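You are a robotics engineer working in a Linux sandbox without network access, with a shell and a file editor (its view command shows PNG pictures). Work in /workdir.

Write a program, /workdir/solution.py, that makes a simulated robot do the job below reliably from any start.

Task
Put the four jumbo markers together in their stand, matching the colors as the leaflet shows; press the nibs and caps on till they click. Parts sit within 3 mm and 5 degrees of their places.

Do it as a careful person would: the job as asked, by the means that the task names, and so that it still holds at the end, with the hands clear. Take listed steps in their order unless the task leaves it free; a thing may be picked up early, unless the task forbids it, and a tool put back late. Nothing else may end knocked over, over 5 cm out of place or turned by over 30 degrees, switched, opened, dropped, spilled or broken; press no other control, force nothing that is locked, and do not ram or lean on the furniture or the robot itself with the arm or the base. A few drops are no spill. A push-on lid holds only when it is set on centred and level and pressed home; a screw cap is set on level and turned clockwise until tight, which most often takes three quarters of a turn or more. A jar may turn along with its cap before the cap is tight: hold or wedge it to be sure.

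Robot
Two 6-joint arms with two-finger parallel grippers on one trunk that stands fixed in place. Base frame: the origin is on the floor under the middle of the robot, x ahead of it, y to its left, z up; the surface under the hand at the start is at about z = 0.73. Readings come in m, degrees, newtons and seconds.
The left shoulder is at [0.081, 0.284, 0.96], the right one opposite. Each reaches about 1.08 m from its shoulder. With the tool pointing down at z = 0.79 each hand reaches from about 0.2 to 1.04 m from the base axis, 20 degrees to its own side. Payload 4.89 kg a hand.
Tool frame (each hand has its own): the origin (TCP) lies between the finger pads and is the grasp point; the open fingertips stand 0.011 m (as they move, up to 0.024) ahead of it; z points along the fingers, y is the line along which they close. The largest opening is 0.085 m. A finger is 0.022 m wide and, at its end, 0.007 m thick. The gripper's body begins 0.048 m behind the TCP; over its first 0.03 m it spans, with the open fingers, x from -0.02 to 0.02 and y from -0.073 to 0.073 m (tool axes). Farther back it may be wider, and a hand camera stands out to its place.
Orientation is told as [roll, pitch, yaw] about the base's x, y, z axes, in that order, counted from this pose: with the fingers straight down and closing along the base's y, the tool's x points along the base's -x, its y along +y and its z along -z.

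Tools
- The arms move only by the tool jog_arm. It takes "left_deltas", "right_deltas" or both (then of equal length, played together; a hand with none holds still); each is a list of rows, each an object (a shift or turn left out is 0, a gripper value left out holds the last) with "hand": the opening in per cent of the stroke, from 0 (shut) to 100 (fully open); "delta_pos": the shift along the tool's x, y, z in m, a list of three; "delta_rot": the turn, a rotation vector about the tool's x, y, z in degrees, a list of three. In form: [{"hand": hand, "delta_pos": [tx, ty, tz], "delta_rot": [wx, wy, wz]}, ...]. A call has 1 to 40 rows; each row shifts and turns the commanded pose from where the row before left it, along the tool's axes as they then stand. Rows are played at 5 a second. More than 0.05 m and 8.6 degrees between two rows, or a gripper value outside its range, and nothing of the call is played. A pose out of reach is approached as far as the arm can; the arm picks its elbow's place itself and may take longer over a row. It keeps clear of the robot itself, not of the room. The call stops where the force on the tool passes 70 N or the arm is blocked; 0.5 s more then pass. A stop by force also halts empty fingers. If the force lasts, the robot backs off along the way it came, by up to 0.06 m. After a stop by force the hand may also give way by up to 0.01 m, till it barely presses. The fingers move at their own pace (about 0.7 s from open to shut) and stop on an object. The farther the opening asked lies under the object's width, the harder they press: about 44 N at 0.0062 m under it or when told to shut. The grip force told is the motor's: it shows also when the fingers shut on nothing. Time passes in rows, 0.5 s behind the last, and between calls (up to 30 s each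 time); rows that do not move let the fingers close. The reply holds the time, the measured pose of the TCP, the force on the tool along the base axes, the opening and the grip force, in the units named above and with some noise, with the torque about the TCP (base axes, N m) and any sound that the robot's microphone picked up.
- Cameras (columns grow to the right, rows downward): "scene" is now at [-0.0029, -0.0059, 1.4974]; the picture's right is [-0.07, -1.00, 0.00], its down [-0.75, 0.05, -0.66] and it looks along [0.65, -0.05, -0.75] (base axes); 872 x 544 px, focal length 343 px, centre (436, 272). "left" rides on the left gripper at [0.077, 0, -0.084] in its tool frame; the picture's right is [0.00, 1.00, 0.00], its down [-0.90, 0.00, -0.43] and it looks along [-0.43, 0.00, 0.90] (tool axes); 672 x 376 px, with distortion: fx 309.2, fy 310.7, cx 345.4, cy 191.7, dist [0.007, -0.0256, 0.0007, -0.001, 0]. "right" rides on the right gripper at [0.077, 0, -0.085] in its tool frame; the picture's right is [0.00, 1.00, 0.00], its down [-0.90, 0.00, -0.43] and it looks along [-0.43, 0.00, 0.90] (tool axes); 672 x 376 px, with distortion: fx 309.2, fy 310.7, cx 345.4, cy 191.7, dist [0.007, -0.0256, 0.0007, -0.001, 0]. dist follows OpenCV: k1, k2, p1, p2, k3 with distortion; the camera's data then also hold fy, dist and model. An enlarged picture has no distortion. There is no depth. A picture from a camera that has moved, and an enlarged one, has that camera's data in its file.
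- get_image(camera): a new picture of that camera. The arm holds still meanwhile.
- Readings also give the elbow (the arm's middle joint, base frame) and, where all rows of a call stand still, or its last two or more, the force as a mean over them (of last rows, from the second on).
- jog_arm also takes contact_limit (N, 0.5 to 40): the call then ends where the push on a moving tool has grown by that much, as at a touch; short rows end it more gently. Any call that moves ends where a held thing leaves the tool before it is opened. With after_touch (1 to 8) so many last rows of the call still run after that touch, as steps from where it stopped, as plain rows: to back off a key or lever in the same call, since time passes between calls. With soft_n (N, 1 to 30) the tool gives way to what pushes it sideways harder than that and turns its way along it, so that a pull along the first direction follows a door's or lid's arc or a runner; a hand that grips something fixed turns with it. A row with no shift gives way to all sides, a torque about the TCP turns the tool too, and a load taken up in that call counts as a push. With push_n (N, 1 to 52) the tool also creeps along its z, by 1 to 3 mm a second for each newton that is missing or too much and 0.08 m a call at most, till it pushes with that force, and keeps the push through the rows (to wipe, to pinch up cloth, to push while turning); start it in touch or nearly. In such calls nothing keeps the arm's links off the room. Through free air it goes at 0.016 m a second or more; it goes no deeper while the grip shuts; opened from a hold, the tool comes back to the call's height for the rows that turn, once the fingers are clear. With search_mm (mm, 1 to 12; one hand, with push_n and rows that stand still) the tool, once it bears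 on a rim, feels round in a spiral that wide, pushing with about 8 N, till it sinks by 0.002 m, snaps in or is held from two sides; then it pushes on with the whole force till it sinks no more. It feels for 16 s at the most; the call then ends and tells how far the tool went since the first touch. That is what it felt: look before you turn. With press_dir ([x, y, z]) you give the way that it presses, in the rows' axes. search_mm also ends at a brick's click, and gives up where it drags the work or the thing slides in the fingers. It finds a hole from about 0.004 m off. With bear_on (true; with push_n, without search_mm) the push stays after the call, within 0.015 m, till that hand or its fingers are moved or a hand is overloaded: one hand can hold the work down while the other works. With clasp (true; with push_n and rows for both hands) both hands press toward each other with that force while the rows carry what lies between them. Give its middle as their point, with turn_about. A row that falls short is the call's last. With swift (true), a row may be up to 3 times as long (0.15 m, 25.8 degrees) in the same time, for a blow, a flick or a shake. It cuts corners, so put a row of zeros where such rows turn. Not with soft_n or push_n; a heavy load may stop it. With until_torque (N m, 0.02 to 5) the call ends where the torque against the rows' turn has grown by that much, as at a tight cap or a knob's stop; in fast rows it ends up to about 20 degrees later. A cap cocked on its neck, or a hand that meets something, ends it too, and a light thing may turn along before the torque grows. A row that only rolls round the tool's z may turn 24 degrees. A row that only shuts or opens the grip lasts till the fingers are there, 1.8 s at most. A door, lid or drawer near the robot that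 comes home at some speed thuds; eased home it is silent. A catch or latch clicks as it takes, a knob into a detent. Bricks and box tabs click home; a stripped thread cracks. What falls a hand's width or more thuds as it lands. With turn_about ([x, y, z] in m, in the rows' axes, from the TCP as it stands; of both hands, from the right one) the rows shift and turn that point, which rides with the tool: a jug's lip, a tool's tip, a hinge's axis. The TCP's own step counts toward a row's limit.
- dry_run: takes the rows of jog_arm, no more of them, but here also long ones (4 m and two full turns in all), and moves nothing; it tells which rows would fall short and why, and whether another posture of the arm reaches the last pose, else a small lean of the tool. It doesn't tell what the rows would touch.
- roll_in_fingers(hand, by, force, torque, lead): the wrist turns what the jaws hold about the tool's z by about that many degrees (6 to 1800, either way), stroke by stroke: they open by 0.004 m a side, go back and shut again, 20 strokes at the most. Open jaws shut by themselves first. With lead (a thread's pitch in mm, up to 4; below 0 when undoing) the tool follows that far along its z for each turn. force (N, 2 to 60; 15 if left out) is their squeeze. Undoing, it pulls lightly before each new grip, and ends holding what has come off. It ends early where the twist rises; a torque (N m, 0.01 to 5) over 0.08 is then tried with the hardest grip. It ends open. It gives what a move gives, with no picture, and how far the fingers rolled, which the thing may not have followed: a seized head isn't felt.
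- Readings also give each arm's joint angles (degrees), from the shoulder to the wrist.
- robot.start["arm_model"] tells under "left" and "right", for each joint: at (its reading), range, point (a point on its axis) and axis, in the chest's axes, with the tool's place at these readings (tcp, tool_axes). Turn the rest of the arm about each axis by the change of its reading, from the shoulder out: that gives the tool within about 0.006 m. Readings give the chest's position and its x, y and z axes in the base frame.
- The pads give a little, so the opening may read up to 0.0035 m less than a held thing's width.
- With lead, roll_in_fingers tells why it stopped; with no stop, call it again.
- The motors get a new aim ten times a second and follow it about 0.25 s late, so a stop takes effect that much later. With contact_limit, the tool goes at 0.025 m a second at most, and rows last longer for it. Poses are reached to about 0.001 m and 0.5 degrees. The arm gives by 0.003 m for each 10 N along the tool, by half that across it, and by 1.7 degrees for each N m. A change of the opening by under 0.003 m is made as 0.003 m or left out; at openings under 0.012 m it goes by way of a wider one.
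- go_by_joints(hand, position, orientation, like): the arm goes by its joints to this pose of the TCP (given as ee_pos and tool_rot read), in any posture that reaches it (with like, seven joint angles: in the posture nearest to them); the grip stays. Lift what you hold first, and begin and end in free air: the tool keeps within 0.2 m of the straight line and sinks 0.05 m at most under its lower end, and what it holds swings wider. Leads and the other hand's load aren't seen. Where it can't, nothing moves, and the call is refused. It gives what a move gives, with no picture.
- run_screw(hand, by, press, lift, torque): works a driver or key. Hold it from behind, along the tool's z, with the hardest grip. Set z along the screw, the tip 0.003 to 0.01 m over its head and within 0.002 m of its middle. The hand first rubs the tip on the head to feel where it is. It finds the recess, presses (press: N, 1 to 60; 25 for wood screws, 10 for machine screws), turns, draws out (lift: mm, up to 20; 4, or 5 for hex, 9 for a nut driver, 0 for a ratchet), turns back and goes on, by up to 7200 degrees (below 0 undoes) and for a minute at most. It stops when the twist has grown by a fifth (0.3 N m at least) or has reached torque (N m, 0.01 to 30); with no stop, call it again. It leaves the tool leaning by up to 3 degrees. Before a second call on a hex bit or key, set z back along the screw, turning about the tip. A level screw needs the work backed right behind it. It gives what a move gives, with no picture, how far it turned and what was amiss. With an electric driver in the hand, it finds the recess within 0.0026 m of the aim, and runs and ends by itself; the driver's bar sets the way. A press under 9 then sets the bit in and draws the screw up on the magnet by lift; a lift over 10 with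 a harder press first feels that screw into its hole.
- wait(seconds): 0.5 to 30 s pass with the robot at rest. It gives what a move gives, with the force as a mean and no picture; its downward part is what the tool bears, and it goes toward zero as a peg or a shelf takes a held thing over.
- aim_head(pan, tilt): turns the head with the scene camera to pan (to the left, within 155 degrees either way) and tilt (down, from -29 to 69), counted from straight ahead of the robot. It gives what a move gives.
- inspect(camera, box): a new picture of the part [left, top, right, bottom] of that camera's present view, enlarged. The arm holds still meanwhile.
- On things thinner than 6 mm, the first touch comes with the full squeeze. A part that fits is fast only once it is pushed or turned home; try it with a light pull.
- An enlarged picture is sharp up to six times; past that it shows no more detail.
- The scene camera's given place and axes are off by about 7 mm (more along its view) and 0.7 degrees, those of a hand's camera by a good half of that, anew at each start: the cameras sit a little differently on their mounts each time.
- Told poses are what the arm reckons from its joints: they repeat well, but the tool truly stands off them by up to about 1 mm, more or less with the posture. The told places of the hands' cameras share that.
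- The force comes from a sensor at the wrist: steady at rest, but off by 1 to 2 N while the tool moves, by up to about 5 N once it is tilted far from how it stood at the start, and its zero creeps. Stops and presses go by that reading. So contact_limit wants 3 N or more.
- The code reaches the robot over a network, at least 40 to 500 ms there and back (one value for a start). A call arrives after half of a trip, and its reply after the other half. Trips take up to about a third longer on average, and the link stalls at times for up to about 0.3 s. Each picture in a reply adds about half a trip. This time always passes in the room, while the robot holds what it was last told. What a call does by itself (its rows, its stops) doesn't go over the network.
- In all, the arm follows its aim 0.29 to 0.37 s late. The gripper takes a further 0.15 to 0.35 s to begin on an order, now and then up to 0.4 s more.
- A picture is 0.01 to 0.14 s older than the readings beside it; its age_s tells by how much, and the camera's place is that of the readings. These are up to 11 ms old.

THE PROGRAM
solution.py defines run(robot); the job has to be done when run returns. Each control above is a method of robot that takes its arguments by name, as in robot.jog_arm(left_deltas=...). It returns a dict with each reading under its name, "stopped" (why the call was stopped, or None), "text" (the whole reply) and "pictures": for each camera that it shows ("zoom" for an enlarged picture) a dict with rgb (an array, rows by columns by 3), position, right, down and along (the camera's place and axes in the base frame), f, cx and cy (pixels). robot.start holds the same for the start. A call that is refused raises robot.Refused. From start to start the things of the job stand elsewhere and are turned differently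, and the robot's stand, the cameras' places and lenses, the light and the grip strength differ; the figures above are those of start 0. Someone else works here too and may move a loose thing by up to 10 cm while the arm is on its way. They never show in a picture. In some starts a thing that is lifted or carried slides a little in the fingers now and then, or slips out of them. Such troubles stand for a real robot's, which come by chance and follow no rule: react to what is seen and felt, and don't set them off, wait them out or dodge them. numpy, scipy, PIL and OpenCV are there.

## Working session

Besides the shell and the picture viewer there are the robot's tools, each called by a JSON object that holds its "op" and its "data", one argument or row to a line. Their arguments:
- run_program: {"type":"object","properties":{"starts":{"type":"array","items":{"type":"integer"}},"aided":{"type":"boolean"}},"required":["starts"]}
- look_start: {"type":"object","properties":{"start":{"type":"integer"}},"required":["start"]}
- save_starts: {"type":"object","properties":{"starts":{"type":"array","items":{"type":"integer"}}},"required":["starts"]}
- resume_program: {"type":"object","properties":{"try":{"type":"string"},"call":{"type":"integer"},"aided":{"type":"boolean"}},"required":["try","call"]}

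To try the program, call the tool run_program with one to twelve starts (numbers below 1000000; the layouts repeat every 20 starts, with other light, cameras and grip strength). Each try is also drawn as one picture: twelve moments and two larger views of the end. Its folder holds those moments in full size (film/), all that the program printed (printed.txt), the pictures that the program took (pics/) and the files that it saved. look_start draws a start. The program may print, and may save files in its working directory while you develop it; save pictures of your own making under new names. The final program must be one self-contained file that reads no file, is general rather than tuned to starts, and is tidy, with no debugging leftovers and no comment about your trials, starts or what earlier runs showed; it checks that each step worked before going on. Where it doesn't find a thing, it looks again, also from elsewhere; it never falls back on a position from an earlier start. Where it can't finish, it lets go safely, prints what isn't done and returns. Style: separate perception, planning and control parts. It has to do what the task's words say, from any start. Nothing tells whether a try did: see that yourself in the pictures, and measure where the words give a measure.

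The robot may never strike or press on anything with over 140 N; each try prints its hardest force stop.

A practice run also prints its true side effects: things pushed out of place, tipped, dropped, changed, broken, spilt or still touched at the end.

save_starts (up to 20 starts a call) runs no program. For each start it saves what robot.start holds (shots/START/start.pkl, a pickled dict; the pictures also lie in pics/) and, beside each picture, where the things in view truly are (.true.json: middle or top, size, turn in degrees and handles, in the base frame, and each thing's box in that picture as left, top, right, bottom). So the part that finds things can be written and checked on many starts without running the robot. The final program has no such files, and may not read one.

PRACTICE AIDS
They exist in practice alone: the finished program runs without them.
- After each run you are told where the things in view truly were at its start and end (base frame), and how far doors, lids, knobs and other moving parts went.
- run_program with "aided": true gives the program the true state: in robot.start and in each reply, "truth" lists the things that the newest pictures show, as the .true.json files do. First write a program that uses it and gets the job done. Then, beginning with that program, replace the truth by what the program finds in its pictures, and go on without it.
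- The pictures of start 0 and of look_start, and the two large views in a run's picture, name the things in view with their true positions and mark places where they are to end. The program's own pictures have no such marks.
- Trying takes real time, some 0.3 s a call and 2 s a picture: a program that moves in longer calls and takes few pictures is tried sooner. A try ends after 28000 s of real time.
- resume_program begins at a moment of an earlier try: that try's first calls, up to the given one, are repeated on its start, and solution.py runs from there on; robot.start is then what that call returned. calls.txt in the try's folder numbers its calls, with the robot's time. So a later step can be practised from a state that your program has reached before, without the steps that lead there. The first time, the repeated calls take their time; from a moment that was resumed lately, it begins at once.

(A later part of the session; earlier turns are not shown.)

```bash
cd /workdir; cat src/d_plan.py
```

```text
# ======================================================================================
# Planning
# ======================================================================================

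STROKE = 0.085
TOOL_DOWN = np.diag([-1.0, 1.0, -1.0])
TRAVEL_ROOM, GRASP_ROOM = 12 * MM, 1.2 * MM
PLAYS = (14 * MM, 9 * MM, 5.5 * MM)  # how much wider than a part the fingers open, the roomiest first


class Board:
    """The board with its stand and racks, the clutter around it, and the parts last seen on it."""

    def __init__(self, frame, slots, heights):
        self.slots = slots
        self.place(frame)
        free = heights[..., None] <= np.arange(0, WALL + CELL, CELL)
        free[-1, :, 0] = False
        self.room = (ndimage.distance_transform_edt(free) - 0.5) * CELL
        self.covered = ndimage.binary_erosion(heights > 0, iterations=3, border_value=1)
        self.done = dict.fromkeys(COLOURS, 0)  # how many parts each marker has
        self.loose = {}  # (name, colour): Sighting

    def place(self, frame):
        self.frame, self.yaw = frame, azimuth(frame.axes[:, 0])
        self.markers = {colour: Pose(frame.to_world([0, y, 0]), UP) for colour, y in self.slots.items()}

    def level(self, height):
        return self.frame.origin[2] + height

    def floor(self, point, margin):
        """The level of what lies under this point, with everything grown by the margin."""
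        x, y, _ = self.frame.to_local(point)
        return next(box[4] for box in (STAND, *RACKS, MAT, TABLE)
                    if max(box[0] - x, x - box[1], box[2] - y, y - box[3]) < margin)

    def in_rack(self, pose):
        sunk = pose.foot[2] < self.level(RACK_LEVEL) - 0.01
        return pose.axis[2] > 0.95 and sunk and self.floor(pose.foot, 0) == RACK_LEVEL

    def cells(self, points):
        cells = np.round((self.frame.to_local(points) - (*MAP_LOW, TABLE_LEVEL)) / CELL).astype(int)
        return tuple(np.clip(cells, 0, np.array(self.room.shape) - 1).T)

    def is_cluttered(self, point):
        return self.covered[self.cells(point)[:2]] or self.frame.to_local(point)[0] < MAP_LOW[0] - 0.07

    def still_loose(self, colour):
        return STEPS[self.done[colour]:]

    def marker_solids(self, without=()):
        return [(marker_pieces(self.done[colour]), pose) for colour, pose in self.markers.items() if colour not in without]

    def forget_around(self, point):
        self.loose = {key: part for key, part in self.loose.items() if np.linalg.norm(part.pose.foot - point) > 0.1}

    def hands_for(self, point):
        """The hands that may work at this point, the nearer first."""
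        y = self.frame.to_local(point)[1]
        return sorted((hand for hand, side in HANDS.items() if side * y > -0.12), key=lambda hand: -HANDS[hand] * y)


class Obstacles:
    """Everything on the table as boxes, cylinders and the clutter map, but for the things left out."""

    def __init__(self, board, without=()):
        self.board = board
        grown = np.array([-1, 1, -1, 1, 0]) * MM
        boxes = np.array([TABLE] + [grown + box for box in (MAT, STAND, *RACKS)])
        self.low = np.column_stack([boxes[:, [0, 2]], np.full(len(boxes), -1.0)])
        self.high = boxes[:, [1, 3, 4]]
        peg = [(True, [(0, PEG_RADIUS / MM), (PEG_HEIGHT / MM, PEG_RADIUS / MM)])]
        solids = [(peg, Pose(board.frame.to_world([PEG_X, y, MAT_LEVEL]), UP)) for y in ROW]
        solids += [(KINDS[part.name].pieces, part.pose) for key, part in board.loose.items() if key not in without]
        solids += board.marker_solids(without)
        rods = [(pose.at((c[0][0] + c[-1][0]) / 2 * MM), pose.axis, (c[-1][0] - c[0][0]) / 2 * MM,
                 (max(r for _, r in c) + 1) * MM) for pieces, pose in solids for _, c in pieces]
        self.middles, self.axes, self.halves, self.radii = map(np.array, zip(*rods))

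    def clearance(self, centres, radii):
        """The least gap between these spheres and anything else."""
        local = self.board.frame.to_local(centres)[:, None]
        out = np.maximum(self.low - local, local - self.high)
        boxes = np.linalg.norm(np.maximum(out, 0), axis=2) + np.minimum(out.max(axis=2), 0)
        along = centres @ self.axes.T - (self.middles * self.axes).sum(axis=1)
        squares = (centres ** 2).sum(axis=1)[:, None] - 2 * centres @ self.middles.T + (self.middles ** 2).sum(axis=1)
        across = np.sqrt(np.maximum(squares - along ** 2, 0)) - self.radii
        along = np.abs(along) - self.halves
        rods = np.hypot(np.maximum(across, 0), np.maximum(along, 0)) + np.minimum(np.maximum(across, along), 0)
        clutter = self.board.room[self.board.cells(centres)] + np.where(radii < 0.008, 0.015, 0)
        return (np.min([boxes.min(axis=1), rods.min(axis=1), clutter], axis=0) - radii).min()


def tool_axes(yaw, tilt=0.0, roll=0.0):
    """Fingers down, then tilted (above 0 the camera's side goes down) and turned about the vertical."""
    return turn("ZYX", [yaw, -tilt, roll]) @ TOOL_DOWN


def tool_angles(axes):
    return Rotation.from_matrix(axes @ TOOL_DOWN).as_euler("ZYX", degrees=True) * (1, -1, 1)


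def tip_reach(opening):
    """How far the fingertips stand ahead of the TCP: they swing forward as they close."""
    return np.sqrt(0.0575 ** 2 - (opening / 2 - 0.0057) ** 2) - 0.033


def finger_points(opening):
    """Points on the surface of each finger, in the tool's frame."""
    outline = [(0, 0), (0, 3.7), (0, 7.5), (5, 0), (5, 11), (10, 0), (10, 13.5), (16, 0), (16, 14), (23, 0),
               (23, 15), (30, 0), (30, 15.5), (37, 0), (37, 17)]  # mm back from the tip and out from the pad
    return np.array([[(x, side * (opening / 2 + out * MM), tip_reach(opening) - back * MM)
                      for x in np.linspace(-0.011, 0.011, 4) for back, out in outline] for side in (1, -1)])


def hand_spheres(opening, load=None):
    """The gripper, and the (kind, pose) that it holds, as rows of x, y, z, radius in the tool's frame."""
    tip, inner = tip_reach(opening), opening / 2
    spheres = [(*point, 0) for point in finger_points(opening).reshape(-1, 3)]
    spheres += [(x, side * (inner + 0.018), tip - back, 0.015) for side in (1, -1)
                for x in (-0.007, 0.007) for back in (0.05, 0.062)]
    spheres += [(0, side * 0.045, z, 0.022) for side in (1, -1) for z in (-0.06, -0.08)]
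    spheres += [(0, 0, z, 0.044) for z in (-0.09, -0.115, -0.14, -0.17, -0.2)]
    spheres += [(0.083, 0, -0.096, 0.024), (0.055, 0, -0.115, 0.022), (-0.04, 0, -0.097, 0.032), (-0.04, 0, -0.123, 0.032)]
    if load:
        kind, pose = load
        spheres += [(*pose.at(h), kind.radius) for h in np.linspace(0.5 * kind.radius, kind.length - kind.radius, 6)]
    return np.array(spheres, float)


def arm_posture(hand, tool):
    """The arm's heading and its links as spheres for this tool frame, or None where it can't get there."""
    side, pointing = HANDS[hand], tool.axes[:, 2]
    base, wrist = np.array([0.06, 0.42 * side, 0.96]), tool.origin - 0.242 * pointing
    radius = np.linalg.norm((wrist - base)[:2])
    if radius < 0.17:
        return None
    yaw = azimuth(wrist - base) + side * np.degrees(np.arcsin(0.134 / radius))
    outward = side * heading(yaw + 90)
    link = unit(np.cross(pointing, heading(yaw + 90)))
    knuckle = wrist - 0.1 * link
    forearm = knuckle + 0.134 * outward
    span = np.linalg.norm(forearm - base)
    if not 0.14 < span < 0.805 or angle_between(-link, tool.axes[:, 0]) > 172 or (forearm - base) @ heading(yaw) < 0.04:
        return None
    along = (span ** 2 + 0.425 ** 2 - 0.392 ** 2) / (2 * span)
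    way = (forearm - base) / span
    elbow = base + along * way + np.sqrt(0.425 ** 2 - along ** 2) * np.cross(way, heading(yaw + 90))
    centres = [wrist, wrist - 0.025 * pointing, knuckle, (knuckle + forearm) / 2, *np.linspace(forearm, elbow, 6)]
    return yaw, np.column_stack([centres, np.full(len(centres), 0.066)])


def clearance(hand, tool, spheres, obstacles):
    """The least gap between the arm with its hand and anything else; far below 0 if out of reach."""
    posture = arm_posture(hand, tool)
    if posture is None:
        return -1.0
    centres = np.concatenate([tool.to_world(spheres[:, :3]), posture[1][:, :3]])
    return obstacles.clearance(centres, np.concatenate([spheres[:, 3], posture[1][:, 3]]))


def line(hand, start, goal, step, swing):
    """Frames from just after start to goal, turning the way round that the wrist allows."""
    ends = []
    for tool in (start, goal):
        angles, posture = tool_angles(tool.axes), arm_posture(hand, tool)
        around = posture[0] if posture else 0.0
        ends.append(np.array([*tool.origin, around + wrap(angles[0] - around), *angles[1:]]))
    change = ends[1] - ends[0]
    count = int(np.ceil(max(np.linalg.norm(change[:3]) / step, np.linalg.norm(change[3:]) / swing, 1)))
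    return [Frame(x[:3], tool_axes(*x[3:])) for x in np.linspace(*ends, count + 1)[1:]]


def is_clear(hand, start, corners, spheres, obstacles):
    """Whether the way through these corners keeps its distance, as far as its two ends allow."""
    tight = [clearance(hand, tool, spheres, obstacles) for tool in (start, corners[-1])]
    for a, b in zip([start] + corners, corners):
        for tool in line(hand, a, b, 0.015, 6):
            allowed = [gap + 0.15 * np.linalg.norm(tool.origin - end.origin)
                       for gap, end in zip(tight, (start, corners[-1]))]
            if clearance(hand, tool, spheres, obstacles) < min(TRAVEL_ROOM, *allowed) - MM:
                return False
    return tight[1] > 0


def routes(hand, start, goal, spheres, obstacles):
    """Free ways from start to goal as lists of corners: straight, or up, across and down."""
    def over(tool, z, upright):
        return Frame(np.array([*tool.origin[:2], z]), tool_axes(tool_angles(tool.axes)[0]) if upright else tool.axes)

    low, high = sorted([start.origin[2], goal.origin[2]])
    ways = [[goal]]
    for rise, upright in itertools.product((0, 0.03, 0.06, 0.1, 0.15, 0.22), (False, True)):
        corners = [over(tool, high + rise, upright) for tool in (start, goal) if high + rise - tool.origin[2] > 0.005]
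        ways += [corners + [goal]] if corners and (rise or not upright) else []
    return (way for way in ways if is_clear(hand, start, way, spheres, obstacles))


@dataclass
class Grasp:
    """A way to take a part, told relative to the part so that it can follow a better measurement."""
    kind: Kind
    width: float  # of the part between the pads
    play: float  # how much wider the fingers open
    height: float  # of the point on the part's axis that the pads take
    depth: float  # how far below that point they reach
    yaw: float  # from the part's own azimuth; for a standing part, from the base's x
    tilt: float = 0.0
    roll: float = 0.0
    aside: float = 0.0  # along the tool's x

    @property
    def opening(self):
        return self.width + self.play

    def tool(self, pose):
        standing = abs(pose.axis[2]) > 0.9
        yaw = self.yaw + (0 if standing else azimuth(pose.axis))
        lowest = np.array([0.011 * np.clip(self.tilt / 20, -1, 1) + self.aside, 0, tip_reach(self.width)])
        axes = tool_axes(yaw, self.tilt, self.roll)
        return Frame(pose.at(self.height) - axes @ (lowest + self.depth * UP @ tool_axes(0, self.tilt)), axes)

    def ready(self, pose):
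        """Where the hand waits above the part."""
        above = max(pose.foot[2], pose.at(self.kind.length)[2]) - pose.at(self.height)[2]
        return self.tool(pose).shifted(UP * max(0.045, above + 0.03))

    def held(self, pose, tool):
        """The part's pose in the tool's frame, once the pads have centred it."""
        pose = pose.moved_by(tool.inverse())
        axis = unit(pose.axis * ((0, 1, 0) if abs(pose.axis[1]) > 0.7 else (1, 0, 1)))
        return Pose(pose.at(self.height) * (1, 0, 1) - self.height * axis, axis)

    def is_free(self, hand, pose, obstacles):
        tool, spheres = self.tool(pose), hand_spheres(self.opening)
        return all(clearance(hand, tool.shifted(UP * rise), spheres, obstacles) > GRASP_ROOM
                   for rise in (0, 0.005, 0.012, 0.02, 0.03, 0.045))


def direct_grasps(kind, pose, board):
    """Grasps from which the part can be set upright on its marker, the best first."""
    width, lean = 2 * kind.radius, angle_between(pose.axis, UP)
    if pose.axis[2] > 0.9:
        return [Grasp(kind, width, play, max(kind.grip, 0.014), 0.01, board.yaw + yaw)
                for play in PLAYS for yaw in (0, 30, -30, 60, -60, 90, -90)]
    return [Grasp(kind, width, play, kind.grip, kind.radius - 2 * MM, yaw, hold - lean)
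            for play in PLAYS for yaw in (0, 6, -6) for hold in (45, 55, 35, 62) if abs(hold - lean) < 60]


def other_grasps(kind, pose, board):
    """Grasps that only serve to lay the part down where there is more room, the best first."""
    width, depth = 2 * kind.radius, kind.radius - 2 * MM
    if abs(pose.axis[2]) > 0.9:
        return [Grasp(kind, width, play, kind.length / 2, 0.008, board.yaw + yaw, tilt)
                for play in PLAYS for tilt in (-55, 35) for yaw in range(-120, 121, 30)]
    widest = [h * MM for _, circles in kind.pieces for h, r in circles if r * MM == kind.radius]
    spots = [(width, np.interp(share, (0, 1), (widest[0], widest[-1]))) for share in (0.5, 0.25, 0.75, 0, 1)]
    spots += [(2 * NECK_RADIUS, NECK[0] + 0.012)] if kind is KINDS["nib"] else []
    sides = [Grasp(kind, across, play, height, 3.5 * MM if roll else depth, yaw, tilt, roll)
             for rolls in ((0,), (13, -13)) for across, height in spots for play in PLAYS
             for tilt in (0, -25, 25, -45) for roll in rolls for yaw in (0, 180)]
    ends = [Grasp(kind, kind.length, play, kind.length / 2, depth, yaw, tilt, aside=aside * MM)
            for tilt in (0, -25, 25, -45) for play in PLAYS for aside in (0, 4, -4) for yaw in (90, -90)
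            if kind.length + play < STROKE]
    return sides + ends


def tool_for(held, goal, yaw):
    """The tool frame that brings a part held so (in the tool's frame) to the goal pose."""
    in_hand = np.degrees(np.arctan2(-held.axis[0], -held.axis[2]))
    wanted = np.degrees(np.arctan2(goal.axis @ heading(yaw), goal.axis[2]))
    axes = tool_axes(yaw, wrap(in_hand - wanted) if abs(held.axis[1]) < 0.7 else 0)
    axes = Rotation.align_vectors([goal.axis], [axes @ held.axis])[0].as_matrix() @ axes
    return Frame(goal.foot - axes @ held.foot, axes)


def seating_yaws(hand, kind, held, colour, board):
    """The yaws with which a part held so can be brought down on its marker."""
    obstacles, spheres = Obstacles(board, [colour]), hand_spheres(2 * kind.radius + PLAYS[0])
    for yaw in board.yaw - HANDS[hand] * np.array([0, 20, -20, 40, -40, 60]):
        tool = tool_for(held, Pose(board.markers[colour].at(kind.seat), UP), yaw)
        if all(clearance(hand, tool.shifted(UP * rise), spheres, obstacles) > 3 * MM for rise in (0, 0.04, 0.1)):
            yield yaw


def lay_downs(hand, grasp, held, board):
    """Tool frames that lay a held part on a free spot of the mat, where it can be taken anew."""
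    kind, obstacles, spheres = grasp.kind, Obstacles(board), hand_spheres(grasp.opening)
    for y, way in itertools.product((0.22, 0.15, 0.29, 0.08, 0.0), (0, -45, 45, -90, 90)):
        axis = heading(board.yaw + way)
        middle = board.frame.to_world([-0.125, y * HANDS[hand], MAT_LEVEL + kind.radius])
        pose = Pose(middle - axis * kind.length / 2, axis)
        spine = pose.at(np.linspace(0, kind.length, 8)[:, None]) + 0.012 * UP
        if obstacles.clearance(spine, np.zeros(8)) < kind.radius + 0.011:
            continue
        if not direct_grasps(kind, pose, board)[0].is_free(hand, pose, obstacles):
            continue
        for rise, yaw in itertools.product((0, 3 * MM, 6 * MM), (0, 180)):
            tool = tool_for(held, pose, azimuth(axis) + yaw).shifted(UP * rise)
            if angle_between(tool.axes[:, 2], -UP) < 62 and clearance(hand, tool, spheres, obstacles) > 0:
                yield tool
                break


def pick_plans(part, board):
    """(hand, grasp, whether it leads straight to the marker) for a loose part, the best first."""
    kind, obstacles = KINDS[part.name], Obstacles(board, [(part.name, part.colour)])
    for grasps in (direct_grasps, other_grasps):
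        for hand, grasp in itertools.product(board.hands_for(part.pose.at(kind.grip)), grasps(kind, part.pose, board)):
            if grasp.is_free(hand, part.pose, obstacles):
                held = grasp.held(part.pose, grasp.tool(part.pose))
                direct = grasps is direct_grasps
                onward = seating_yaws(hand, kind, held, part.colour, board) if direct else lay_downs(hand, grasp, held, board)
                if next(onward, None) is not None:
                    yield hand, grasp, direct


def press_yaws(hand, point, opening, colour, board):
    """The yaws with which the fingertips can bear down on this point of a marker."""
    obstacles, spheres = Obstacles(board, [colour]), hand_spheres(opening)
    for yaw in board.yaw - HANDS[hand] * np.array([0, 30, -30, 60, 90]):
        tool = Frame(point + UP * tip_reach(opening), tool_axes(yaw))
        if all(clearance(hand, tool.shifted(UP * rise), spheres, obstacles) > 3 * MM for rise in (-0.008, 0.04)):
            yield yaw


def sight_line(towards, elevation):
    return heading(towards) * np.cos(np.radians(elevation)) + UP * np.sin(np.radians(elevation))


def viewpoints(hand, now, mount, target, ways, distance, width, obstacles):
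    """Tool frames from which the hand's camera sees so wide a patch from one of these directions."""
    spheres, yaw, half = hand_spheres(STROKE), tool_angles(now.axes)[0], width / distance / 2
    for way in ways:
        if obstacles.clearance(target + way * np.linspace(0.004, distance, 40)[:, None], np.zeros(40)) < 4 * MM:
            continue
        options = []
        for angles in itertools.product(obstacles.board.yaw + np.arange(-120, 121, 30), range(-45, 46, 15)):
            axes = tool_axes(*angles)
            right, down, along = -way @ axes @ mount.axes
            if abs(right) < min(0.6, 1 - half) * along and (0.56 * half - 0.58) * along < down < 0.15 * along:
                effort = abs(angles[0] - yaw) + 0.5 * abs(angles[0]) + abs(angles[1]) + 60 * (1 - along)
                options.append((effort, Frame(target + distance * way - axes @ mount.origin, axes)))
        for _, tool in sorted(options, key=lambda option: option[0])[:8]:
            if clearance(hand, tool, spheres, obstacles) > TRAVEL_ROOM:
                yield tool
```

```bash
cd /workdir; cat src/e_control.py
```

```text
# ======================================================================================
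# Control
# ======================================================================================

GIVE_DOWN, GIVE_ASIDE = 0.35 * MM, 0.15 * MM  # how far the tool yields to a newton
ROWS_PER_CALL, STILL = 40, [{}, {}]
TOUCH = 4.5  # N


class Setback(Exception):
    """A step didn't go as planned."""


class Link:
    """The robot, with its latest readings and a count of the clicks that it has heard."""

    def __init__(self, robot):
        self.robot, self.readings, self.clicks = robot, robot.start, 0

    def call(self, control, **arguments):
        try:
            reply = getattr(self.robot, control)(**arguments)
        except self.robot.Refused as refusal:
            raise Setback(f"{control} was refused: {refusal}") from refusal
        if "left_ee_pos" in reply:
            self.readings = reply
        self.clicks += len(re.findall("heard:.*(?:snap|click)", reply["text"]))
        return reply

    def scene(self):
        picture = self.call("get_image", camera="scene")["pictures"]["scene"]
        return View(picture, camera_frame(picture))


@dataclass
class Load:
    """A part in the fingers."""
    part: Sighting  # as it lay before
    grasp: Grasp
    held: Pose  # in the tool's frame


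class Arm:
    """One arm with its gripper and camera."""

    def __init__(self, link, hand):
        self.link, self.hand, self.load = link, hand, None
        self.offset = np.zeros(3)  # makes its told positions agree with those of the other arm
        self.lens = link.robot.start["pictures"][hand]
        self.mount = self.tool.inverse().then(camera_frame(self.lens))

    def reading(self, name):
        return np.array(self.link.readings[f"{self.hand}_{name}"], float)

    @property
    def tool(self):
        return Frame(self.reading("ee_pos") + self.offset, turn("xyz", self.reading("tool_rot")) @ TOOL_DOWN)

    @property
    def width(self):
        return float(self.reading("width"))

    @property
    def force(self):
        return self.reading("ft_force")

    def spheres(self):
        return hand_spheres(min(self.width, STROKE), self.load and (self.load.grasp.kind, self.load.held))

    def rows(self, corners, step, swing, pause=STILL):
        rows, last = [], self.tool
        for corner in corners:
            for tool in line(self.hand, last, corner, step, swing):
                change, last = last.inverse().then(tool), tool
                rows.append({"delta_pos": change.origin.tolist(),
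                             "delta_rot": Rotation.from_matrix(change.axes).as_rotvec(degrees=True).tolist()})
            rows += pause
        return rows

    def jog(self, rows, **options):
        """Play the rows; tells whether a touch that the options allow for has ended them."""
        for first in range(0, len(rows), ROWS_PER_CALL):
            deltas = {f"{self.hand}_deltas": rows[first:first + ROWS_PER_CALL]}
            stopped = self.link.call("jog_arm", **deltas, **options)["stopped"]
            if self.load and self.width < self.load.grasp.width - 4.5 * MM:
                self.load = None
                raise Setback("it slipped out of the fingers")
            if stopped and not options:
                raise Setback(stopped)
            if stopped:
                return True
        return False

    def move(self, *corners, step=0.045):
        self.jog(self.rows(corners, step, 7.5))

    def settle(self, goal):
        """Move to the goal, and take out what is left of the way."""
        for _ in range(3):
            self.move(goal, step=0.02)
            error = self.tool.inverse().then(goal)
            if np.linalg.norm(error.origin) < 0.35 * MM and Rotation.from_matrix(error.axes).magnitude() < 0.005:
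                break

    def travel(self, goals, obstacles):
        """Go by a free way to the first of these goals that has one, and return that goal."""
        for goal in goals:
            for corners in itertools.islice(routes(self.hand, self.tool, goal, self.spheres(), obstacles), 3):
                deltas = {f"{self.hand}_deltas": self.rows(corners, 0.1, 20, pause=[])}
                if "short" not in self.link.call("dry_run", **deltas)["text"]:
                    self.move(*corners)
                    return goal
        raise Setback("the arm has no free way there")

    def shift(self, way, step=0.02, **options):
        count = max(int(np.ceil(np.linalg.norm(way) / step)), 1)
        return self.jog([{"delta_pos": (way @ self.tool.axes / count).tolist()}] * count + STILL, **options)

    def lower(self, goal, step=3 * MM):
        """Creep to the goal; tells whether the hand touched something on the way."""
        return self.jog(self.rows([goal], step, 2), contact_limit=TOUCH)

    def open(self, opening):
        if self.load or abs(self.width - opening) > 1.5 * MM:
            self.load = None
            self.jog([{"hand": float(np.clip(100 * opening / STROKE, 0, 100))}])

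    def shut(self):
        self.jog([{"hand": 0}])

    def relief(self, anchor, rest):
        """The sideways step that keeps the tool over the anchor and yields to what pushes it aside."""
        return 0.5 * (anchor - self.tool.origin + GIVE_ASIDE * (self.force - rest)) * (1, 1, 0)

    def feed(self, depth, most, rest):
        """Go down by `depth`, but only until something clicks or the push has grown to `most`; gives that push."""
        clicks, anchor, free = self.link.clicks, self.tool.origin, (self.force - rest)[2] < 2
        bottom = anchor[2] - depth
        for _ in range(25):
            push, left = (self.force - rest)[2], self.tool.origin[2] - bottom
            if push > most or left < 0.4 * MM or self.link.clicks > clicks:
                break
            if free and left > 3 * MM:
                self.shift(self.relief(self.tool.origin, rest) - left * UP, 2 * MM, contact_limit=TOUCH)
                anchor, free = self.tool.origin, False
            else:
                step = np.clip((most - push) * GIVE_DOWN, MM, 2.5 * MM)
                self.shift(self.relief(anchor, rest) - step * UP)
                free = (self.force - rest)[2] < 2 and self.tool.origin[2] - bottom < left - step / 2
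        return push

    def ease(self, rest):
        """Take the push off again."""
        anchor = self.tool.origin
        for _ in range(8):
            push = (self.force - rest)[2]
            if push < 2.5:
                break
            self.shift(self.relief(anchor, rest) + min(push * GIVE_DOWN, 4 * MM) * UP)

    def feel_round(self):
        """Let a part that rests on a rim feel for the hole."""
        self.jog(STILL * 2, push_n=8, search_mm=3, press_dir=(-UP @ self.tool.axes).tolist())

    def look(self, target, width):
        """An enlarged view, about so wide at the target, with the fingers left aside."""
        tool, lens = self.tool, self.lens
        camera, size = tool.then(self.mount), np.array(lens["rgb"].shape[1::-1])
        local = camera.to_local(target)
        half = size / 2 * np.clip(lens["f"] * width / local[2] / size[0], 1 / 6, 0.98)
        middle = np.clip((lens["cx"], lens["cy"]) + lens["f"] * local[:2] / local[2], half, size - half)
        box = np.concatenate([middle - half, middle + half]).astype(int).tolist()
        picture = self.link.call("inspect", camera=self.hand, box=box)["pictures"]["zoom"]
        return View(picture, camera).without(hulls=tool.to_world(finger_points(min(self.width, STROKE))))
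```

```bash
cd /workdir; cat src/f_job.py
```

```text
# ======================================================================================
# The job
# ======================================================================================

ROUNDS = 6  # tries at each part
HEAD_AIMS = ((0, 50), (15, 50), (-15, 50), (0, 62), (0, 38))
RING_VIEWS = ((70, 0, 0.27), (0, 30, 0.24), (-70, 0, 0.27), (0, -30, 0.22), (0, 0, 0.18), (35, 20, 0.3), (-35, -15, 0.3))
SEARCH_SPOTS = ((-0.01, 0.25), (-0.1, 0.08), (0.13, 0.33), (-0.08, 0.48), (0.1, 0.1), (0.18, 0.5))  # x, y on the hand's side
NUDGES = ((0, 0), (0, 0), (1.2, 0), (-1.2, 0))  # mm, tried in turn where a part catches on a rim
HOLD_PUSH, TOP_PUSH, LIGHT_PUSH = 16, 55, 8  # N
SEATED = 2 * MM


class Job:
    def __init__(self, robot):
        self.link = Link(robot)
        self.arms = {hand: Arm(self.link, hand) for hand in HANDS}
        self.board, self.arm = None, None  # the arm at work; the other one is parked
        self.home = set()  # the parts that were seen in their seats
        self.misses = collections.Counter()  # how often each part escaped a grasp

    def work(self):
        self.find_board()
        for hand in HANDS:
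            self.use(hand)
            self.calibrate()
            self.survey(SEARCH_SPOTS[0])
        for name in STEPS:
            for attempt, colour in itertools.product(range(ROUNDS), self.order(name)):
                if (name, colour) not in self.home and self.is_due(name, colour):
                    try:
                        self.assemble(name, colour, attempt)
                    except Setback as setback:
                        print(f"{colour} {name}: {setback}")
                        self.let_go()
                        if (name, colour) in self.board.loose:
                            self.board.forget_around(self.board.loose[name, colour].pose.foot)

    def order(self, name):
        """The colours, those whose parts lie on the side of the arm at work first."""
        def far(colour):
            part = self.board.loose.get((name, colour))
            return part is None or self.board.hands_for(part.pose.foot)[0] != self.arm.hand
        return sorted(COLOURS, key=far)

    def is_due(self, name, colour):
        return all((earlier, colour) in self.home for earlier in STEPS[:STEPS.index(name)])

    def undone(self):
        return [f"{colour} {name}" for name in STEPS for colour in COLOURS if (name, colour) not in self.home]

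    # ---- Getting to know the table

    def find_board(self):
        for hand, arm in self.arms.items():
            arm.move(Frame(np.array([0.36, 0.33 * HANDS[hand], 1.2]), TOOL_DOWN))
        for pan, tilt in HEAD_AIMS:
            view = self.link.scene()
            rings = find_rings(view, TABLE_HINT - TABLE_LEVEL)
            if rings:
                stand, slots = stand_from_rings(rings)
                self.board = Board(stand, slots, clutter_heights(view, stand))
                return
            self.link.call("aim_head", pan=pan, tilt=tilt)
        raise Setback("the stand wasn't found")

    def park(self, arm):
        spot = self.board.frame.to_world([0, 0.36 * HANDS[arm.hand], 0])
        if np.linalg.norm(arm.tool.origin[1:] - (spot[1], 1.2)) > 0.02:
            arm.travel([Frame(np.array([x, spot[1], 1.2]), TOOL_DOWN) for x in (0.36, 0.42)], Obstacles(self.board))

    def use(self, hand):
        """Put this arm to work, with the other one out of its way."""
        for arm in self.arms.values():
            if arm.hand != hand:
                self.park(arm)
        self.arm = self.arms[hand]

    def calibrate(self):
        """Measure the camera's mount and the stand's place by looking at the rings from several sides."""
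        arm, board, sightings = self.arm, self.board, []
        for yaw, tilt, distance in RING_VIEWS:
            axes = tool_axes(board.yaw + yaw * HANDS[arm.hand], tilt)
            eye = arm.mount.origin + distance * arm.mount.axes @ unit(np.array([0, -0.1, 1]))
            with contextlib.suppress(Setback):
                arm.travel([Frame(board.frame.origin - axes @ eye, axes)], Obstacles(board))
                view = arm.look(board.frame.origin, 0.42 if yaw else 0.28)
                outlines = ring_outlines(view, board.frame)
                sightings += [(arm.tool, view, outlines)] if len(outlines) > 2 else []
            if len(sightings) >= 4:
                mount, stand, error = calibrate(sightings, arm.mount, board.frame, board.slots)
                if error < 0.4 * MM:
                    break
        else:
            raise Setback(f"the {arm.hand} hand's camera couldn't be checked on the stand")
        arm.mount = mount
        if arm.hand == next(iter(HANDS)):
            board.place(stand)
        else:
            arm.offset = board.frame.origin - stand.origin

    def view_from(self, target, ways, distance, width, without=()):
        """Look at the target from the first of these directions that the arm can take."""
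        arm, board = self.arm, self.board
        goals = viewpoints(arm.hand, arm.tool, arm.mount, target, ways, distance, width, Obstacles(board, without))
        arm.travel(goals, Obstacles(board))
        arm.open(STROKE)
        return arm.look(target, width)

    def note_parts(self, view):
        """Update the loose parts from this view, and give those that it shows by name and colour."""
        board = self.board
        cut_off = [(KINDS[part.name].pieces, part.pose) for part in board.loose.values() if not in_full_view(view, part)]
        clear = view.without(board.marker_solids() + cut_off)
        seen = {(part.name, colour): part for colour in COLOURS for part in find_parts(clear, colour, board)
                if in_full_view(view, part)}
        for key, part in list(seen.items()):
            if key in board.loose and part.share < min(0.7, board.loose[key].share):
                continue
            board.loose = {other: known for other, known in board.loose.items()
                           if known.colour != part.colour or other in seen or not clash(view, known, part)}
            board.loose[key] = part
        return seen

    def survey(self, spot):
        board = self.board
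        target = board.frame.to_world([spot[0], spot[1] * HANDS[self.arm.hand], 0.09])
        ways = [sight_line(board.yaw + 180, elevation) for elevation in (84, 75, 65)]
        return self.note_parts(self.view_from(target, ways, 0.33, 0.52))

    def search(self, key):
        """Look over the table until the part is found, on the side of the arm at work first."""
        hands = sorted(HANDS, key=lambda hand: hand != self.arm.hand)
        for spots, hand in itertools.product((SEARCH_SPOTS[:2], SEARCH_SPOTS[2:]), hands):
            self.use(hand)
            for spot in spots:
                with contextlib.suppress(Setback):
                    if key in self.survey(spot) and self.board.loose[key].share > 0.7:
                        return
        if key not in self.board.loose:
            raise Setback("it is nowhere to be seen")

    def locate(self, name, colour):
        """The part's sighting, measured well enough to plan a grasp."""
        key, kind, board = (name, colour), KINDS[name], self.board
        if key not in board.loose:
            self.search(key)
        part = board.loose[key]
        if board.in_rack(part.pose):
            return part
        self.use(board.hands_for(part.pose.foot)[0])
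        middle, views = part.pose.at(kind.length / 2), []
        for end in (0, 180):
            ways = [sight_line(azimuth(part.pose.axis) + end + aside, elevation)
                    for elevation in (42, 52, 62, 75) for aside in (15, -15, 35, -35)]
            views.append(self.view_from(middle + 0.005 * UP, ways, 0.2, 0.1 + kind.length, [key]))
        found = [seen[key] for seen in map(self.note_parts, views) if key in seen]
        part = orient(views, found or [part], board)
        if part.share < 0.55:
            board.loose.pop(key, None)
            raise Setback("it isn't where it was seen before")
        board.loose[key] = part
        return part

    # ---- Taking and laying down

    def fetch(self, name, colour):
        """Take a part in a hold that suits its marker, first moving it into the open if need be."""
        for _ in range(3):
            part = self.locate(name, colour)
            plans = list(itertools.islice(pick_plans(part, self.board), 1 + 4 * self.misses[name, colour]))
            if not plans:
                raise Setback("the fingers have no room to take it")
            hand, grasp, direct = plans[-1]
            self.use(hand)
            self.pick(part, grasp)
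            if direct:
                return
            self.lay_down()
        raise Setback("it couldn't be brought into the open")

    def pick(self, part, grasp):
        arm, board, key = self.arm, self.board, (part.name, part.colour)
        self.misses[key] += 1
        arm.open(grasp.opening)
        arm.travel([grasp.ready(part.pose)], Obstacles(board))
        before = part.pose.at(grasp.height)
        part = refine([arm.look(part.pose.at(0.6 * grasp.kind.length), 0.06 + grasp.kind.length)], part, board)
        if part.share < 0.5 or np.linalg.norm(part.pose.at(grasp.height) - before) > 8 * MM:
            self.misses[key] -= 1
            del board.loose[key]
            raise Setback("it isn't where it was seen before")
        board.loose[key] = part
        goal, ready = grasp.tool(part.pose), grasp.ready(part.pose)
        arm.settle(ready.shifted(-0.015 * UP))
        if arm.lower(goal) and arm.tool.origin[2] > goal.origin[2] + 2 * MM:
            raise Setback("the fingers met something on the way down")
        arm.shut()
        if not -3.5 * MM < arm.width - grasp.width < 2.5 * MM:
            arm.open(grasp.opening)
            raise Setback("the fingers didn't close on it as they should")
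        arm.load = Load(board.loose.pop(key), grasp, grasp.held(part.pose, arm.tool))
        self.misses[key] -= 1
        arm.move(ready, step=0.015)

    def lay_down(self):
        """Lay the held part on a free spot of the mat, or else put it back where it was."""
        arm, board, load = self.arm, self.board, self.arm.load
        back = tool_for(load.held, load.part.pose, tool_angles(load.grasp.tool(load.part.pose).axes)[0])
        spots = itertools.chain(lay_downs(arm.hand, load.grasp, load.held, board), [back])
        above = arm.travel((spot.shifted(0.045 * UP) for spot in spots), Obstacles(board))
        arm.settle(above.shifted(-0.012 * UP))
        self.set_down(0.034)

    def set_down(self, depth):
        """Lower the held part until it rests, by `depth` at the most, and let go of it."""
        arm, load, rest = self.arm, self.arm.load, self.arm.force
        arm.feed(depth, TOUCH, rest)
        arm.ease(rest)
        part = Sighting(load.part.name, load.part.colour, load.held.moved_by(arm.tool), 0.5)
        self.board.loose[part.name, part.colour] = part
        arm.open(load.grasp.opening)
        arm.shift(0.05 * UP)

    def let_go(self):
        """After a setback: get the hand clear, and put down what it still holds."""
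        arm = self.arm
        with contextlib.suppress(Setback):
            arm.shift(0.04 * UP, 5 * MM, contact_limit=2 * TOUCH)
        for put_down in (self.lay_down, lambda: self.set_down(arm.tool.origin[2] - self.board.level(TABLE_LEVEL))):
            with contextlib.suppress(Setback):
                if arm.load:
                    put_down()

    # ---- Putting together

    def assemble(self, name, colour, attempt):
        """Get one part into its place, and check that it is there."""
        kind, clicks = KINDS[name], self.link.clicks
        proud = self.inspect_marker(name, colour) if attempt else None
        if proud is None:
            self.fetch(name, colour)
            clicks = self.link.clicks
            self.insert(kind, colour, STEPS.index(name))
            proud = self.inspect_marker(name, colour)
        if proud is None:
            raise Setback("it isn't on its marker")
        if self.link.clicks == clicks if kind.clicks else proud > SEATED:
            self.press_home(name, colour, proud)
            proud = self.inspect_marker(name, colour)
        if proud is None or proud > SEATED:
            raise Setback("it hasn't gone home")
        if kind.clicks and self.link.clicks == clicks and (attempt == 0 or proud > SEATED / 3):
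            raise Setback("it hasn't clicked")
        self.home.add((name, colour))

    def line_up(self, kind, colour, step):
        """Hold the part over its marker and measure both; gives the tool's yaw there."""
        arm, board, load = self.arm, self.board, self.arm.load
        marker, top = board.markers[colour], board.markers[colour].at(marker_top(step))
        aside = 0.025 if abs(load.held.axis[0]) < 0.4 else 0.0  # lets the camera see past an upright hand's load
        goal = arm.travel((tool_for(load.held, Pose(top + 0.055 * UP + aside * heading(yaw), UP), yaw)
                           for yaw in seating_yaws(arm.hand, kind, load.held, colour, board)), Obstacles(board))
        yaw = tool_angles(goal.axes)[0]
        high = arm.look(top + 0.05 * UP + aside / 2 * heading(yaw), 0.26)
        load.held, share = pose_in_hand(high.without([(marker_pieces(step), marker)]), arm.tool, colour, kind, load.held)
        if share < 0.45:
            raise Setback("it can't be made out in the fingers")
        views = [high.without([(kind.pieces, load.held.moved_by(arm.tool))])]
        arm.move(tool_for(load.held, Pose(top + 0.015 * UP + aside * heading(yaw), UP), yaw), step=0.02)
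        views.append(arm.look(top, 0.18).without([(kind.pieces, load.held.moved_by(arm.tool))]))
        marker, share = marker_pose(views, colour, step, marker)
        if share < 0.45:
            raise Setback("its marker can't be made out")
        board.markers[colour] = marker
        return yaw

    def insert(self, kind, colour, step):
        """Bring the held part down into or onto its marker, and let go of it there."""
        arm, board = self.arm, self.board
        for nudge in NUDGES:
            yaw = self.line_up(kind, colour, step)
            mouth = board.markers[colour].at(kind.mouth) + turn("z", yaw) @ (*nudge, 0) * MM

            def sunk():
                return mouth[2] - arm.load.held.moved_by(arm.tool).foot[2]

            arm.settle(tool_for(arm.load.held, Pose(mouth + (marker_top(step) - kind.mouth + 3 * MM) * UP, UP), yaw))
            rest, depth = arm.force, kind.mouth - kind.seat - kind.release
            arm.feed(4.5 * MM - sunk(), TOUCH, rest)
            if -3 * MM < sunk() < 3 * MM:
                arm.ease(rest)
                arm.feel_round()
            if sunk() >= 3 * MM:
                arm.feed(depth - sunk() + (0 if kind.release else 1.5 * MM), HOLD_PUSH if kind.clicks else LIGHT_PUSH, rest)
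            arm.ease(rest)
            if sunk() >= max(3 * MM, depth - 0.015):
                board.done[colour] = step + 1
                arm.open(2 * kind.radius + PLAYS[1])
                arm.shift((max(kind.length - kind.grip, 0.02) + 0.03) * UP)
                return
            arm.shift((sunk() + marker_top(step) - kind.mouth + 0.02) * UP, 5 * MM)
        raise Setback("it catches on its marker")

    def inspect_marker(self, name, colour):
        """How far the part stands proud of its seat, or None if it isn't on its marker."""
        board, step = self.board, STEPS.index(name)
        top, views = marker_top(step + 1), []
        for side in (1, -1):
            ways = [sight_line(board.yaw + 180 + side * aside, elevation) for elevation in (38, 48) for aside in (32, 20, 8)]
            views.append(self.view_from(board.markers[colour].at(top / 2), ways, 0.2, 0.08 + 1.5 * top, [colour]))
        board.markers[colour], proud = seating(views, colour, name, board.markers[colour])
        board.done[colour] = step + (proud is not None)
        return proud

    def press_home(self, name, colour, proud):
        """Press on the part from above: on a nib's shoulder with the neck between the fingertips, else on its top."""
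        arm, board, kind = self.arm, self.board, KINDS[name]
        width, height = (2 * NECK_RADIUS, NECK[0]) if name == "nib" else (0.0, kind.length)
        point, opening = board.markers[colour].at(kind.seat + proud + height), width and width + 6 * MM
        arm.open(opening)
        goal = arm.travel((Frame(point + UP * (tip_reach(width) + 0.04), tool_axes(yaw))
                           for yaw in press_yaws(arm.hand, point, opening, colour, board)), Obstacles(board))
        arm.settle(goal.shifted(-0.012 * UP))
        rest = arm.force
        arm.lower(goal.shifted(-0.038 * UP))
        if width:
            arm.shut()
        arm.feed(max(proud, 0) + 7 * MM, TOP_PUSH if kind.clicks else LIGHT_PUSH, rest)
        arm.ease(rest)
        if width:
            arm.open(opening)
        arm.shift(0.045 * UP)

    def finish(self):
        """Leave the hands empty and clear of the table."""
        if self.arm:
            if self.arm.load:
                self.let_go()
            with contextlib.suppress(Setback):
                self.park(self.arm)


def run(robot):
    job = Job(robot)
    try:
        job.work()
    except Setback as setback:
        print(f"Stopped: {setback}")
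    finally:
        job.finish()
    undone = job.undone()
    print(f"Not done: {', '.join(undone)}." if undone else "All four markers are put together.")
```

```bash
cd /workdir; cat dev/z_debug.py dev/load.py dev/mk.sh dev/ed.py dev/mont.py; ls runs/013_start202 runs/013_start214; cat runs/013_start202/log.txt; cat runs/013_start214/log.txt; cat runs/013_start202/calls.txt | cut -c1-200; cat runs/013_start214/calls.txt | cut -c1-200
```

```text
# ---------------- dev wrapper (not part of the final program)
import time as _time, pickle as _pickle, traceback as _tb
np.set_printoptions(precision=1, suppress=True, linewidth=200)
_D = dict(job=None, n=0, calls=0, truth={}, views={}, depth=0, tag='')
def _log(*a):
    t = _D['job'].link.readings['t'] if _D['job'] else 0
    with open('log.txt', 'a') as f: print(f"{t:6.1f} #{_D['calls']:<4}", *a, file=f)
_NAMES = dict(barrel='jumbo barrel', core='ink core', nib='jumbo nib', cap='jumbo cap')
def _true(name, colour):
    return _D['truth'].get(f'{colour} {_NAMES[name]}')
def _err(name, colour, pose):
    t = _true(name, colour)
    return '' if t is None or t['call'] < _D['calls'] - 1 else f"err {(pose.at(KINDS[name].length / 2) - t['centre']) * 1000} tilt {t['tilt']}"
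def _b(p): return _D['job'].board.frame.to_local(p) * 1000
def _ps(pose): return f"{_b(pose.foot)} az {azimuth(pose.axis):.0f} lean {angle_between(pose.axis, UP):.1f}"
def _wrap(owner, name, after=None, before=None):
    old = getattr(owner, name) if owner else globals()[name]
    def new(*a, **k):
        if before: before(*a, **k)
        r = old(*a, **k)
        if after: after(r, *a, **k)
        return r
    setattr(owner, name, new) if owner else globals().__setitem__(name, new)
def _called(r, link, control, **k):
    _D['calls'] += 1
    t = r.get('truth')
    if t is not None and r.get('pictures'):
        for x in (t['things'] if isinstance(t, dict) else t): _D['truth'][x['name']] = dict(x, call=_D['calls'])
    extra = [l[:150] for l in r['text'].split('\n') if not l.startswith(('left', 'right', 'chest', 'head', 't:', 'truth'))]
    if control == 'dry_run':
        if 'short' in r['text']: _log('  dry', r['text'][:200])
    elif control == 'jog_arm':
        h = 'left' if 'left_deltas' in k else 'right'
        if _D['depth'] or r['stopped'] or extra:
            a = _D['job'].arms[h]
            _log('   ', h[0], _b(a.tool.origin) if _D['job'].board else '', tool_angles(a.tool.axes), 'F', a.force, 'w %.1f' % (a.width * 1000), [x[:6] for x in k if 'deltas' not in x], (r['stopped'] or '')[:70].replace('the force on the tool changed', 'touch'), [e for e in extra if not e.startswith('stopped')])
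_wrap(Link, 'call', _called)
def _looked(v, arm, target, width):
    v.n = _D['calls']; _D['views'][v.n] = dict(camera=(v.camera.origin, v.camera.axes), tool=(arm.tool.origin, arm.tool.axes), width=arm.width, hand=arm.hand)
_wrap(Arm, 'look', _looked)
def _draw(tag, views, models):
    for v in views:
        im = np.clip(v.rgb, 0, 255) / 255; im = (im ** 0.7 * 255).astype(np.uint8).copy()
        im[cv2.morphologyEx(v.hidden.astype(np.uint8), cv2.MORPH_GRADIENT, np.ones((2, 2))) > 0] = (255, 128, 0)
        for pieces, pose in models:
            p, n = colour_edges(v, pieces, pose)
            for u in v.project(p)[::2]: cv2.circle(im, tuple(np.round(u * 16).astype(int)), 10, (255, 255, 255), -1, cv2.LINE_AA, 4)
        cv2.putText(im, f'{v.n} {tag}', (5, 20), 0, 0.6, (255, 255, 0), 2)
        cv2.imwrite(f'o_{v.n:04d}_{tag.split()[0]}.jpg', im[..., ::-1], [1, 85])
def _deep(d):
    def f(*a, **k): _D['depth'] += d
    return f
for _n in ('feed', 'ease', 'feel_round'):
    _wrap(Arm, _n, _deep(-1), lambda arm, *a, _n=_n: (_log('  ' + _n, *[np.round(x, 4) for x in a]), _deep(1)()))
_wrap(Job, '__init__', lambda r, job, robot: _D.update(job=job))
_wrap(Job, 'find_board', lambda r, job: _log('board', job.board.frame.origin * 1000, job.board.yaw))
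_wrap(None, 'calibrate', lambda r, s, *a: _log('cal', [len(o) for _, _, o in s], r[0].origin * 1000, r[1].origin * 1000, 'res %.2f' % (r[2] * 1000)))
def _noted(seen, job, view):
    _log(' seen', view.n, '; '.join(f"{c[0]}{n[:2]} {p.share:.2f}" for (n, c), p in seen.items()))
    for (n, c), p in seen.items():
        t = _true(n, c)
        if t and np.linalg.norm(p.pose.at(KINDS[n].length / 2) - t['centre']) > 0.005: _log('   !! wrong', n, c, _ps(p.pose), _err(n, c, p.pose))
    _draw('seen', [view], [(KINDS[n].pieces, p.pose) for (n, c), p in seen.items()])
_wrap(Job, 'note_parts', _noted)
def _oriented(p, views, parts, board):
    k = KINDS[p.name]
    hol = [(v.n, e, np.round(np.array(hollowness(v, q), float), 2).tolist()) for v in views for e, q in (('foot', p.pose), ('head', p.pose.flipped(k.length))) if angle_between(v.camera.origin - q.foot, -q.axis) < 75] if p.name == 'cap' else ''
    _log(' orient', p.colour, p.name, _ps(p.pose), '%.2f' % p.share, _err(p.name, p.colour, p.pose), hol); _draw('orient', views, [(k.pieces, p.pose)])
    _D.setdefault('orient', []).append(([v.n for v in views], p.name, p.colour, p.pose.foot, p.pose.axis))
_wrap(None, 'orient', _oriented)
def _refined(p, views, part, board, level=0):
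    if len(views) == 1 and part.share:
        _log(' refine', views[0].n, _ps(p.pose), 'moved', (p.pose.at(KINDS[p.name].grip) - part.pose.at(KINDS[p.name].grip)) * 1000, '%.2f' % p.share, _err(p.name, p.colour, p.pose)); _draw('ready', views, [(KINDS[p.name].pieces, p.pose)])
_wrap(None, 'refine', _refined)
_wrap(Job, 'pick', lambda r, job, p, g: _log(' picked w %.1f g %.0f' % (job.arm.width * 1000, job.arm.reading('grasp_force'))), lambda job, p, g: _log(' pick', job.arm.hand, f'w {g.width*1000:.0f} play {g.play*1000:.0f} h {g.height*1000:.0f} yaw {g.yaw:.0f} tilt {g.tilt:.0f} roll {g.roll}'))
def _inhand(r, view, tool, colour, kind, held):
    name = [n for n in KINDS if KINDS[n] is kind][0]; w = r[0].moved_by(tool); o = held.moved_by(tool)
    _log(' held', view.n, 'foot change', (w.foot - o.foot) * 1000, 'axis', np.degrees(w.axis - o.axis), '%.2f' % r[1], _err(name, colour, w)); _draw('held', [view], [(kind.pieces, w)])
_wrap(None, 'pose_in_hand', _inhand)
def _marked(r, views, colour, step, exp):
    m = KINDS[STEPS[step]].mouth
    _log(' target', views[-1].n, _b(r[0].at(m)), 'change', (r[0].at(m) - exp.at(m)) * 1000, 'lean', np.degrees(r[0].axis[:2]), '%.2f' % r[1]); _draw('target', views, [(marker_pieces(step), r[0])])
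_wrap(None, 'marker_pose', _marked)
def _seated(r, views, colour, name, exp):
    k = KINDS[name]; t = _true(name, colour)
    _log(' seating', views[0].n, _b(r[0].foot), 'lean', np.degrees(r[0].axis[:2]), 'proud', None if r[1] is None else round(r[1] * 1000, 2), 'true', t and (round((t['centre'][2] - k.length / 2 - k.seat - 0.777) * 1000, 1), t['tilt']))
    _draw('seating', views, [(marker_pieces(STEPS.index(name) + 1), Pose(r[0].at(r[1] or 0), r[0].axis))])
_wrap(None, 'seating', _seated)
_wrap(Job, 'assemble', None, lambda job, n, c, a: (_D.update(depth=0), _log('==', c, n, a)))
_wrap(Job, 'lay_down', lambda r, job: _log(' laid down'))
_wrap(Job, 'press_home', None, lambda job, *a: _log(' top press'))
_wrap(Setback, '__init__', None, lambda s, *a: _log('SETBACK', *a))
_run = run
def run(robot):
    t0 = _time.process_time()
    try: _run(robot)
    except Exception: print(_tb.format_exc()[-1200:]); raise
    finally:
        _log('end cpu %.0f' % (_time.process_time() - t0))
        j = _D['job']
        _pickle.dump(dict(views=_D['views'], orient=_D.get('orient'), board=j.board and (j.board.frame.origin, j.board.frame.axes, j.board.slots)), open('dbg.pkl', 'wb'))
import sys,json,glob,types,pickle,numpy as np,cv2,time
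from PIL import Image
src=''.join(open(f).read() for f in sorted(glob.glob('/workdir/src/*.py')))
open('/tmp/sol.py','w').write(src); sys.path.insert(0,'/tmp'); sys.dont_write_bytecode=True
import sol
from sol import *
def pic(png,meta=None):
    d=dict(meta or json.load(open(png[:-4]+'.json')))
    for k in ('position','right','down','along'): d[k]=np.array(d[k],float)
    d['rgb']=np.array(Image.open(png).convert('RGB')); return d
class Try:
    def __init__(s,d):
        s.d=d; s.p=pickle.load(open(d+'/dbg.pkl','rb')); o,a,sl=s.p['board']
        p=pic(sorted(glob.glob(d+'/pics/*_scene.png'))[-1]); v=View(p,camera_frame(p)); st,_=stand_from_rings(find_rings(v,0.777))
        s.files=dict(zip(sorted(s.p['views']),sorted(glob.glob(d+'/pics/*_zoom.png'),key=lambda f:int(f.split('/')[-1].split('_')[0]))))
        s.heights=clutter_heights(v,st); s.board=Board(Frame(o,a),sl,s.heights)
    def tool(s,n): return Frame(*s.p['views'][n]['tool'])
    def view(s,n):
        m=s.p['views'][n]; v=View(pic(s.files[n]),Frame(*m['camera'])); v.n=n
        return v.without(hulls=s.tool(n).to_world(finger_points(min(m['width'],STROKE))))
def show(v,models,tag=''):
    im=((np.clip(v.rgb,0,255)/255)**0.7*255).astype(np.uint8).copy()
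    im[cv2.morphologyEx(v.hidden.astype(np.uint8),cv2.MORPH_GRADIENT,np.ones((2,2)))>0]=(255,128,0)
    for pieces,pose in models:
        for u in v.project(colour_edges(v,pieces,pose)[0])[::2]: cv2.circle(im,tuple(np.round(u*16).astype(int)),10,(255,255,255),-1,cv2.LINE_AA,4)
    cv2.putText(im,f'{v.n} {tag}',(5,20),0,0.6,(255,255,0),2); return im
def montage(ims,cols,sc=0.7,out='/tmp/m.png'):
    ims=[cv2.resize(i,None,fx=sc,fy=sc,interpolation=cv2.INTER_AREA) for i in ims]
    h=max(i.shape[0] for i in ims); w=max(i.shape[1] for i in ims)
    M=np.zeros((h*((len(ims)+cols-1)//cols),w*cols,3),np.uint8)
    for k,i in enumerate(ims): M[k//cols*h:k//cols*h+i.shape[0],k%cols*w:k%cols*w+i.shape[1]]=i
    Image.fromarray(M).save(out)
np.set_printoptions(precision=1,suppress=True,linewidth=170)
#!/bin/bash
# mk.sh [extra files]: solution.py = src + extras
cd /workdir && cat src/*.py "$@" > solution.py && python -c "import ast;ast.parse(open('solution.py').read())" && wc -l solution.py
import re
def sub(path, old, new, count=1):
    path='/workdir/src/'+path; s=open(path).read(); assert old in s, (path, old); open(path,'w').write(s.replace(old,new,count))
def swap(path, name, new):
    """replace a top-level function/class or a method (4 spaces) by name"""
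    path='/workdir/src/'+path; s=open(path).read()
    m=re.search(r'^( *)(?:def|class) '+name+r'\b', s, flags=re.M); assert m, name
    ind=m.group(1); rest=s[m.end():]
    e=re.search(r'\n+(?=^ {0,%d}\S)'%len(ind), rest, flags=re.M)
    end=m.end()+(e.start() if e else len(rest.rstrip('\n')))
    open(path,'w').write(s[:m.start()]+new.strip('\n')+s[end:])
import sys,glob
from PIL import Image,ImageDraw
# mont.py out cols scale files...
out,cols,sc=sys.argv[1],int(sys.argv[2]),float(sys.argv[3]); fs=sys.argv[4:]
ims=[Image.open(f).convert('RGB') for f in fs]
ims=[i.resize((int(i.width*sc),int(i.height*sc)),Image.LANCZOS) for i in ims]
w=max(i.width for i in ims); h=max(i.height for i in ims)
M=Image.new('RGB',(w*cols,h*((len(ims)+cols-1)//cols)))
for k,i in enumerate(ims):
    ImageDraw.Draw(i).text((3,3),'/'.join(fs[k].split('/')[-3::2]),fill=(255,0,0))
    M.paste(i,((k%cols)*w,(k//cols)*h))
M.save(out)
runs/013_start202:
calls.txt
dbg.pkl
film
film.png
log.txt
pics
printed.txt
solution.py

runs/013_start214:
calls.txt
dbg.pkl
film
film.png
log.txt
pics
printed.txt
solution.py
   5.2 #3    board [509.   10.5 777. ] -0.6902771978650719
   7.5 #5    SETBACK the arm has no free way there
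   7.5 #5    SETBACK the arm has no free way there
   7.5 #5    SETBACK the arm has no free way there
   7.5 #5    SETBACK the arm has no free way there
   7.5 #5    SETBACK the arm has no free way there
   7.5 #5    SETBACK the arm has no free way there
   7.5 #5    SETBACK the arm has no free way there
   7.5 #5    SETBACK the left hand's camera couldn't be checked on the stand
   7.5 #5    SETBACK the arm has no free way there
   7.5 #5    end cpu 1
  13.2 #11   board [757. 143. 777.] -1.3169124057932604
  13.2 #11   SETBACK the arm has no free way there
  13.2 #11   end cpu 1
1 2.6 s jog_arm
2 5.2 s jog_arm
3 5.4 s get_image
4 6.1 s dry_run
5 7.5 s jog_arm
1 3.0 s jog_arm
2 5.4 s jog_arm
3 5.6 s get_image
4 7.3 s aim_head
5 7.5 s get_image
6 9.2 s aim_head
7 9.4 s get_image
8 11.3 s aim_head
9 11.5 s get_image
10 13.2 s aim_head
11 13.4 s get_image
```

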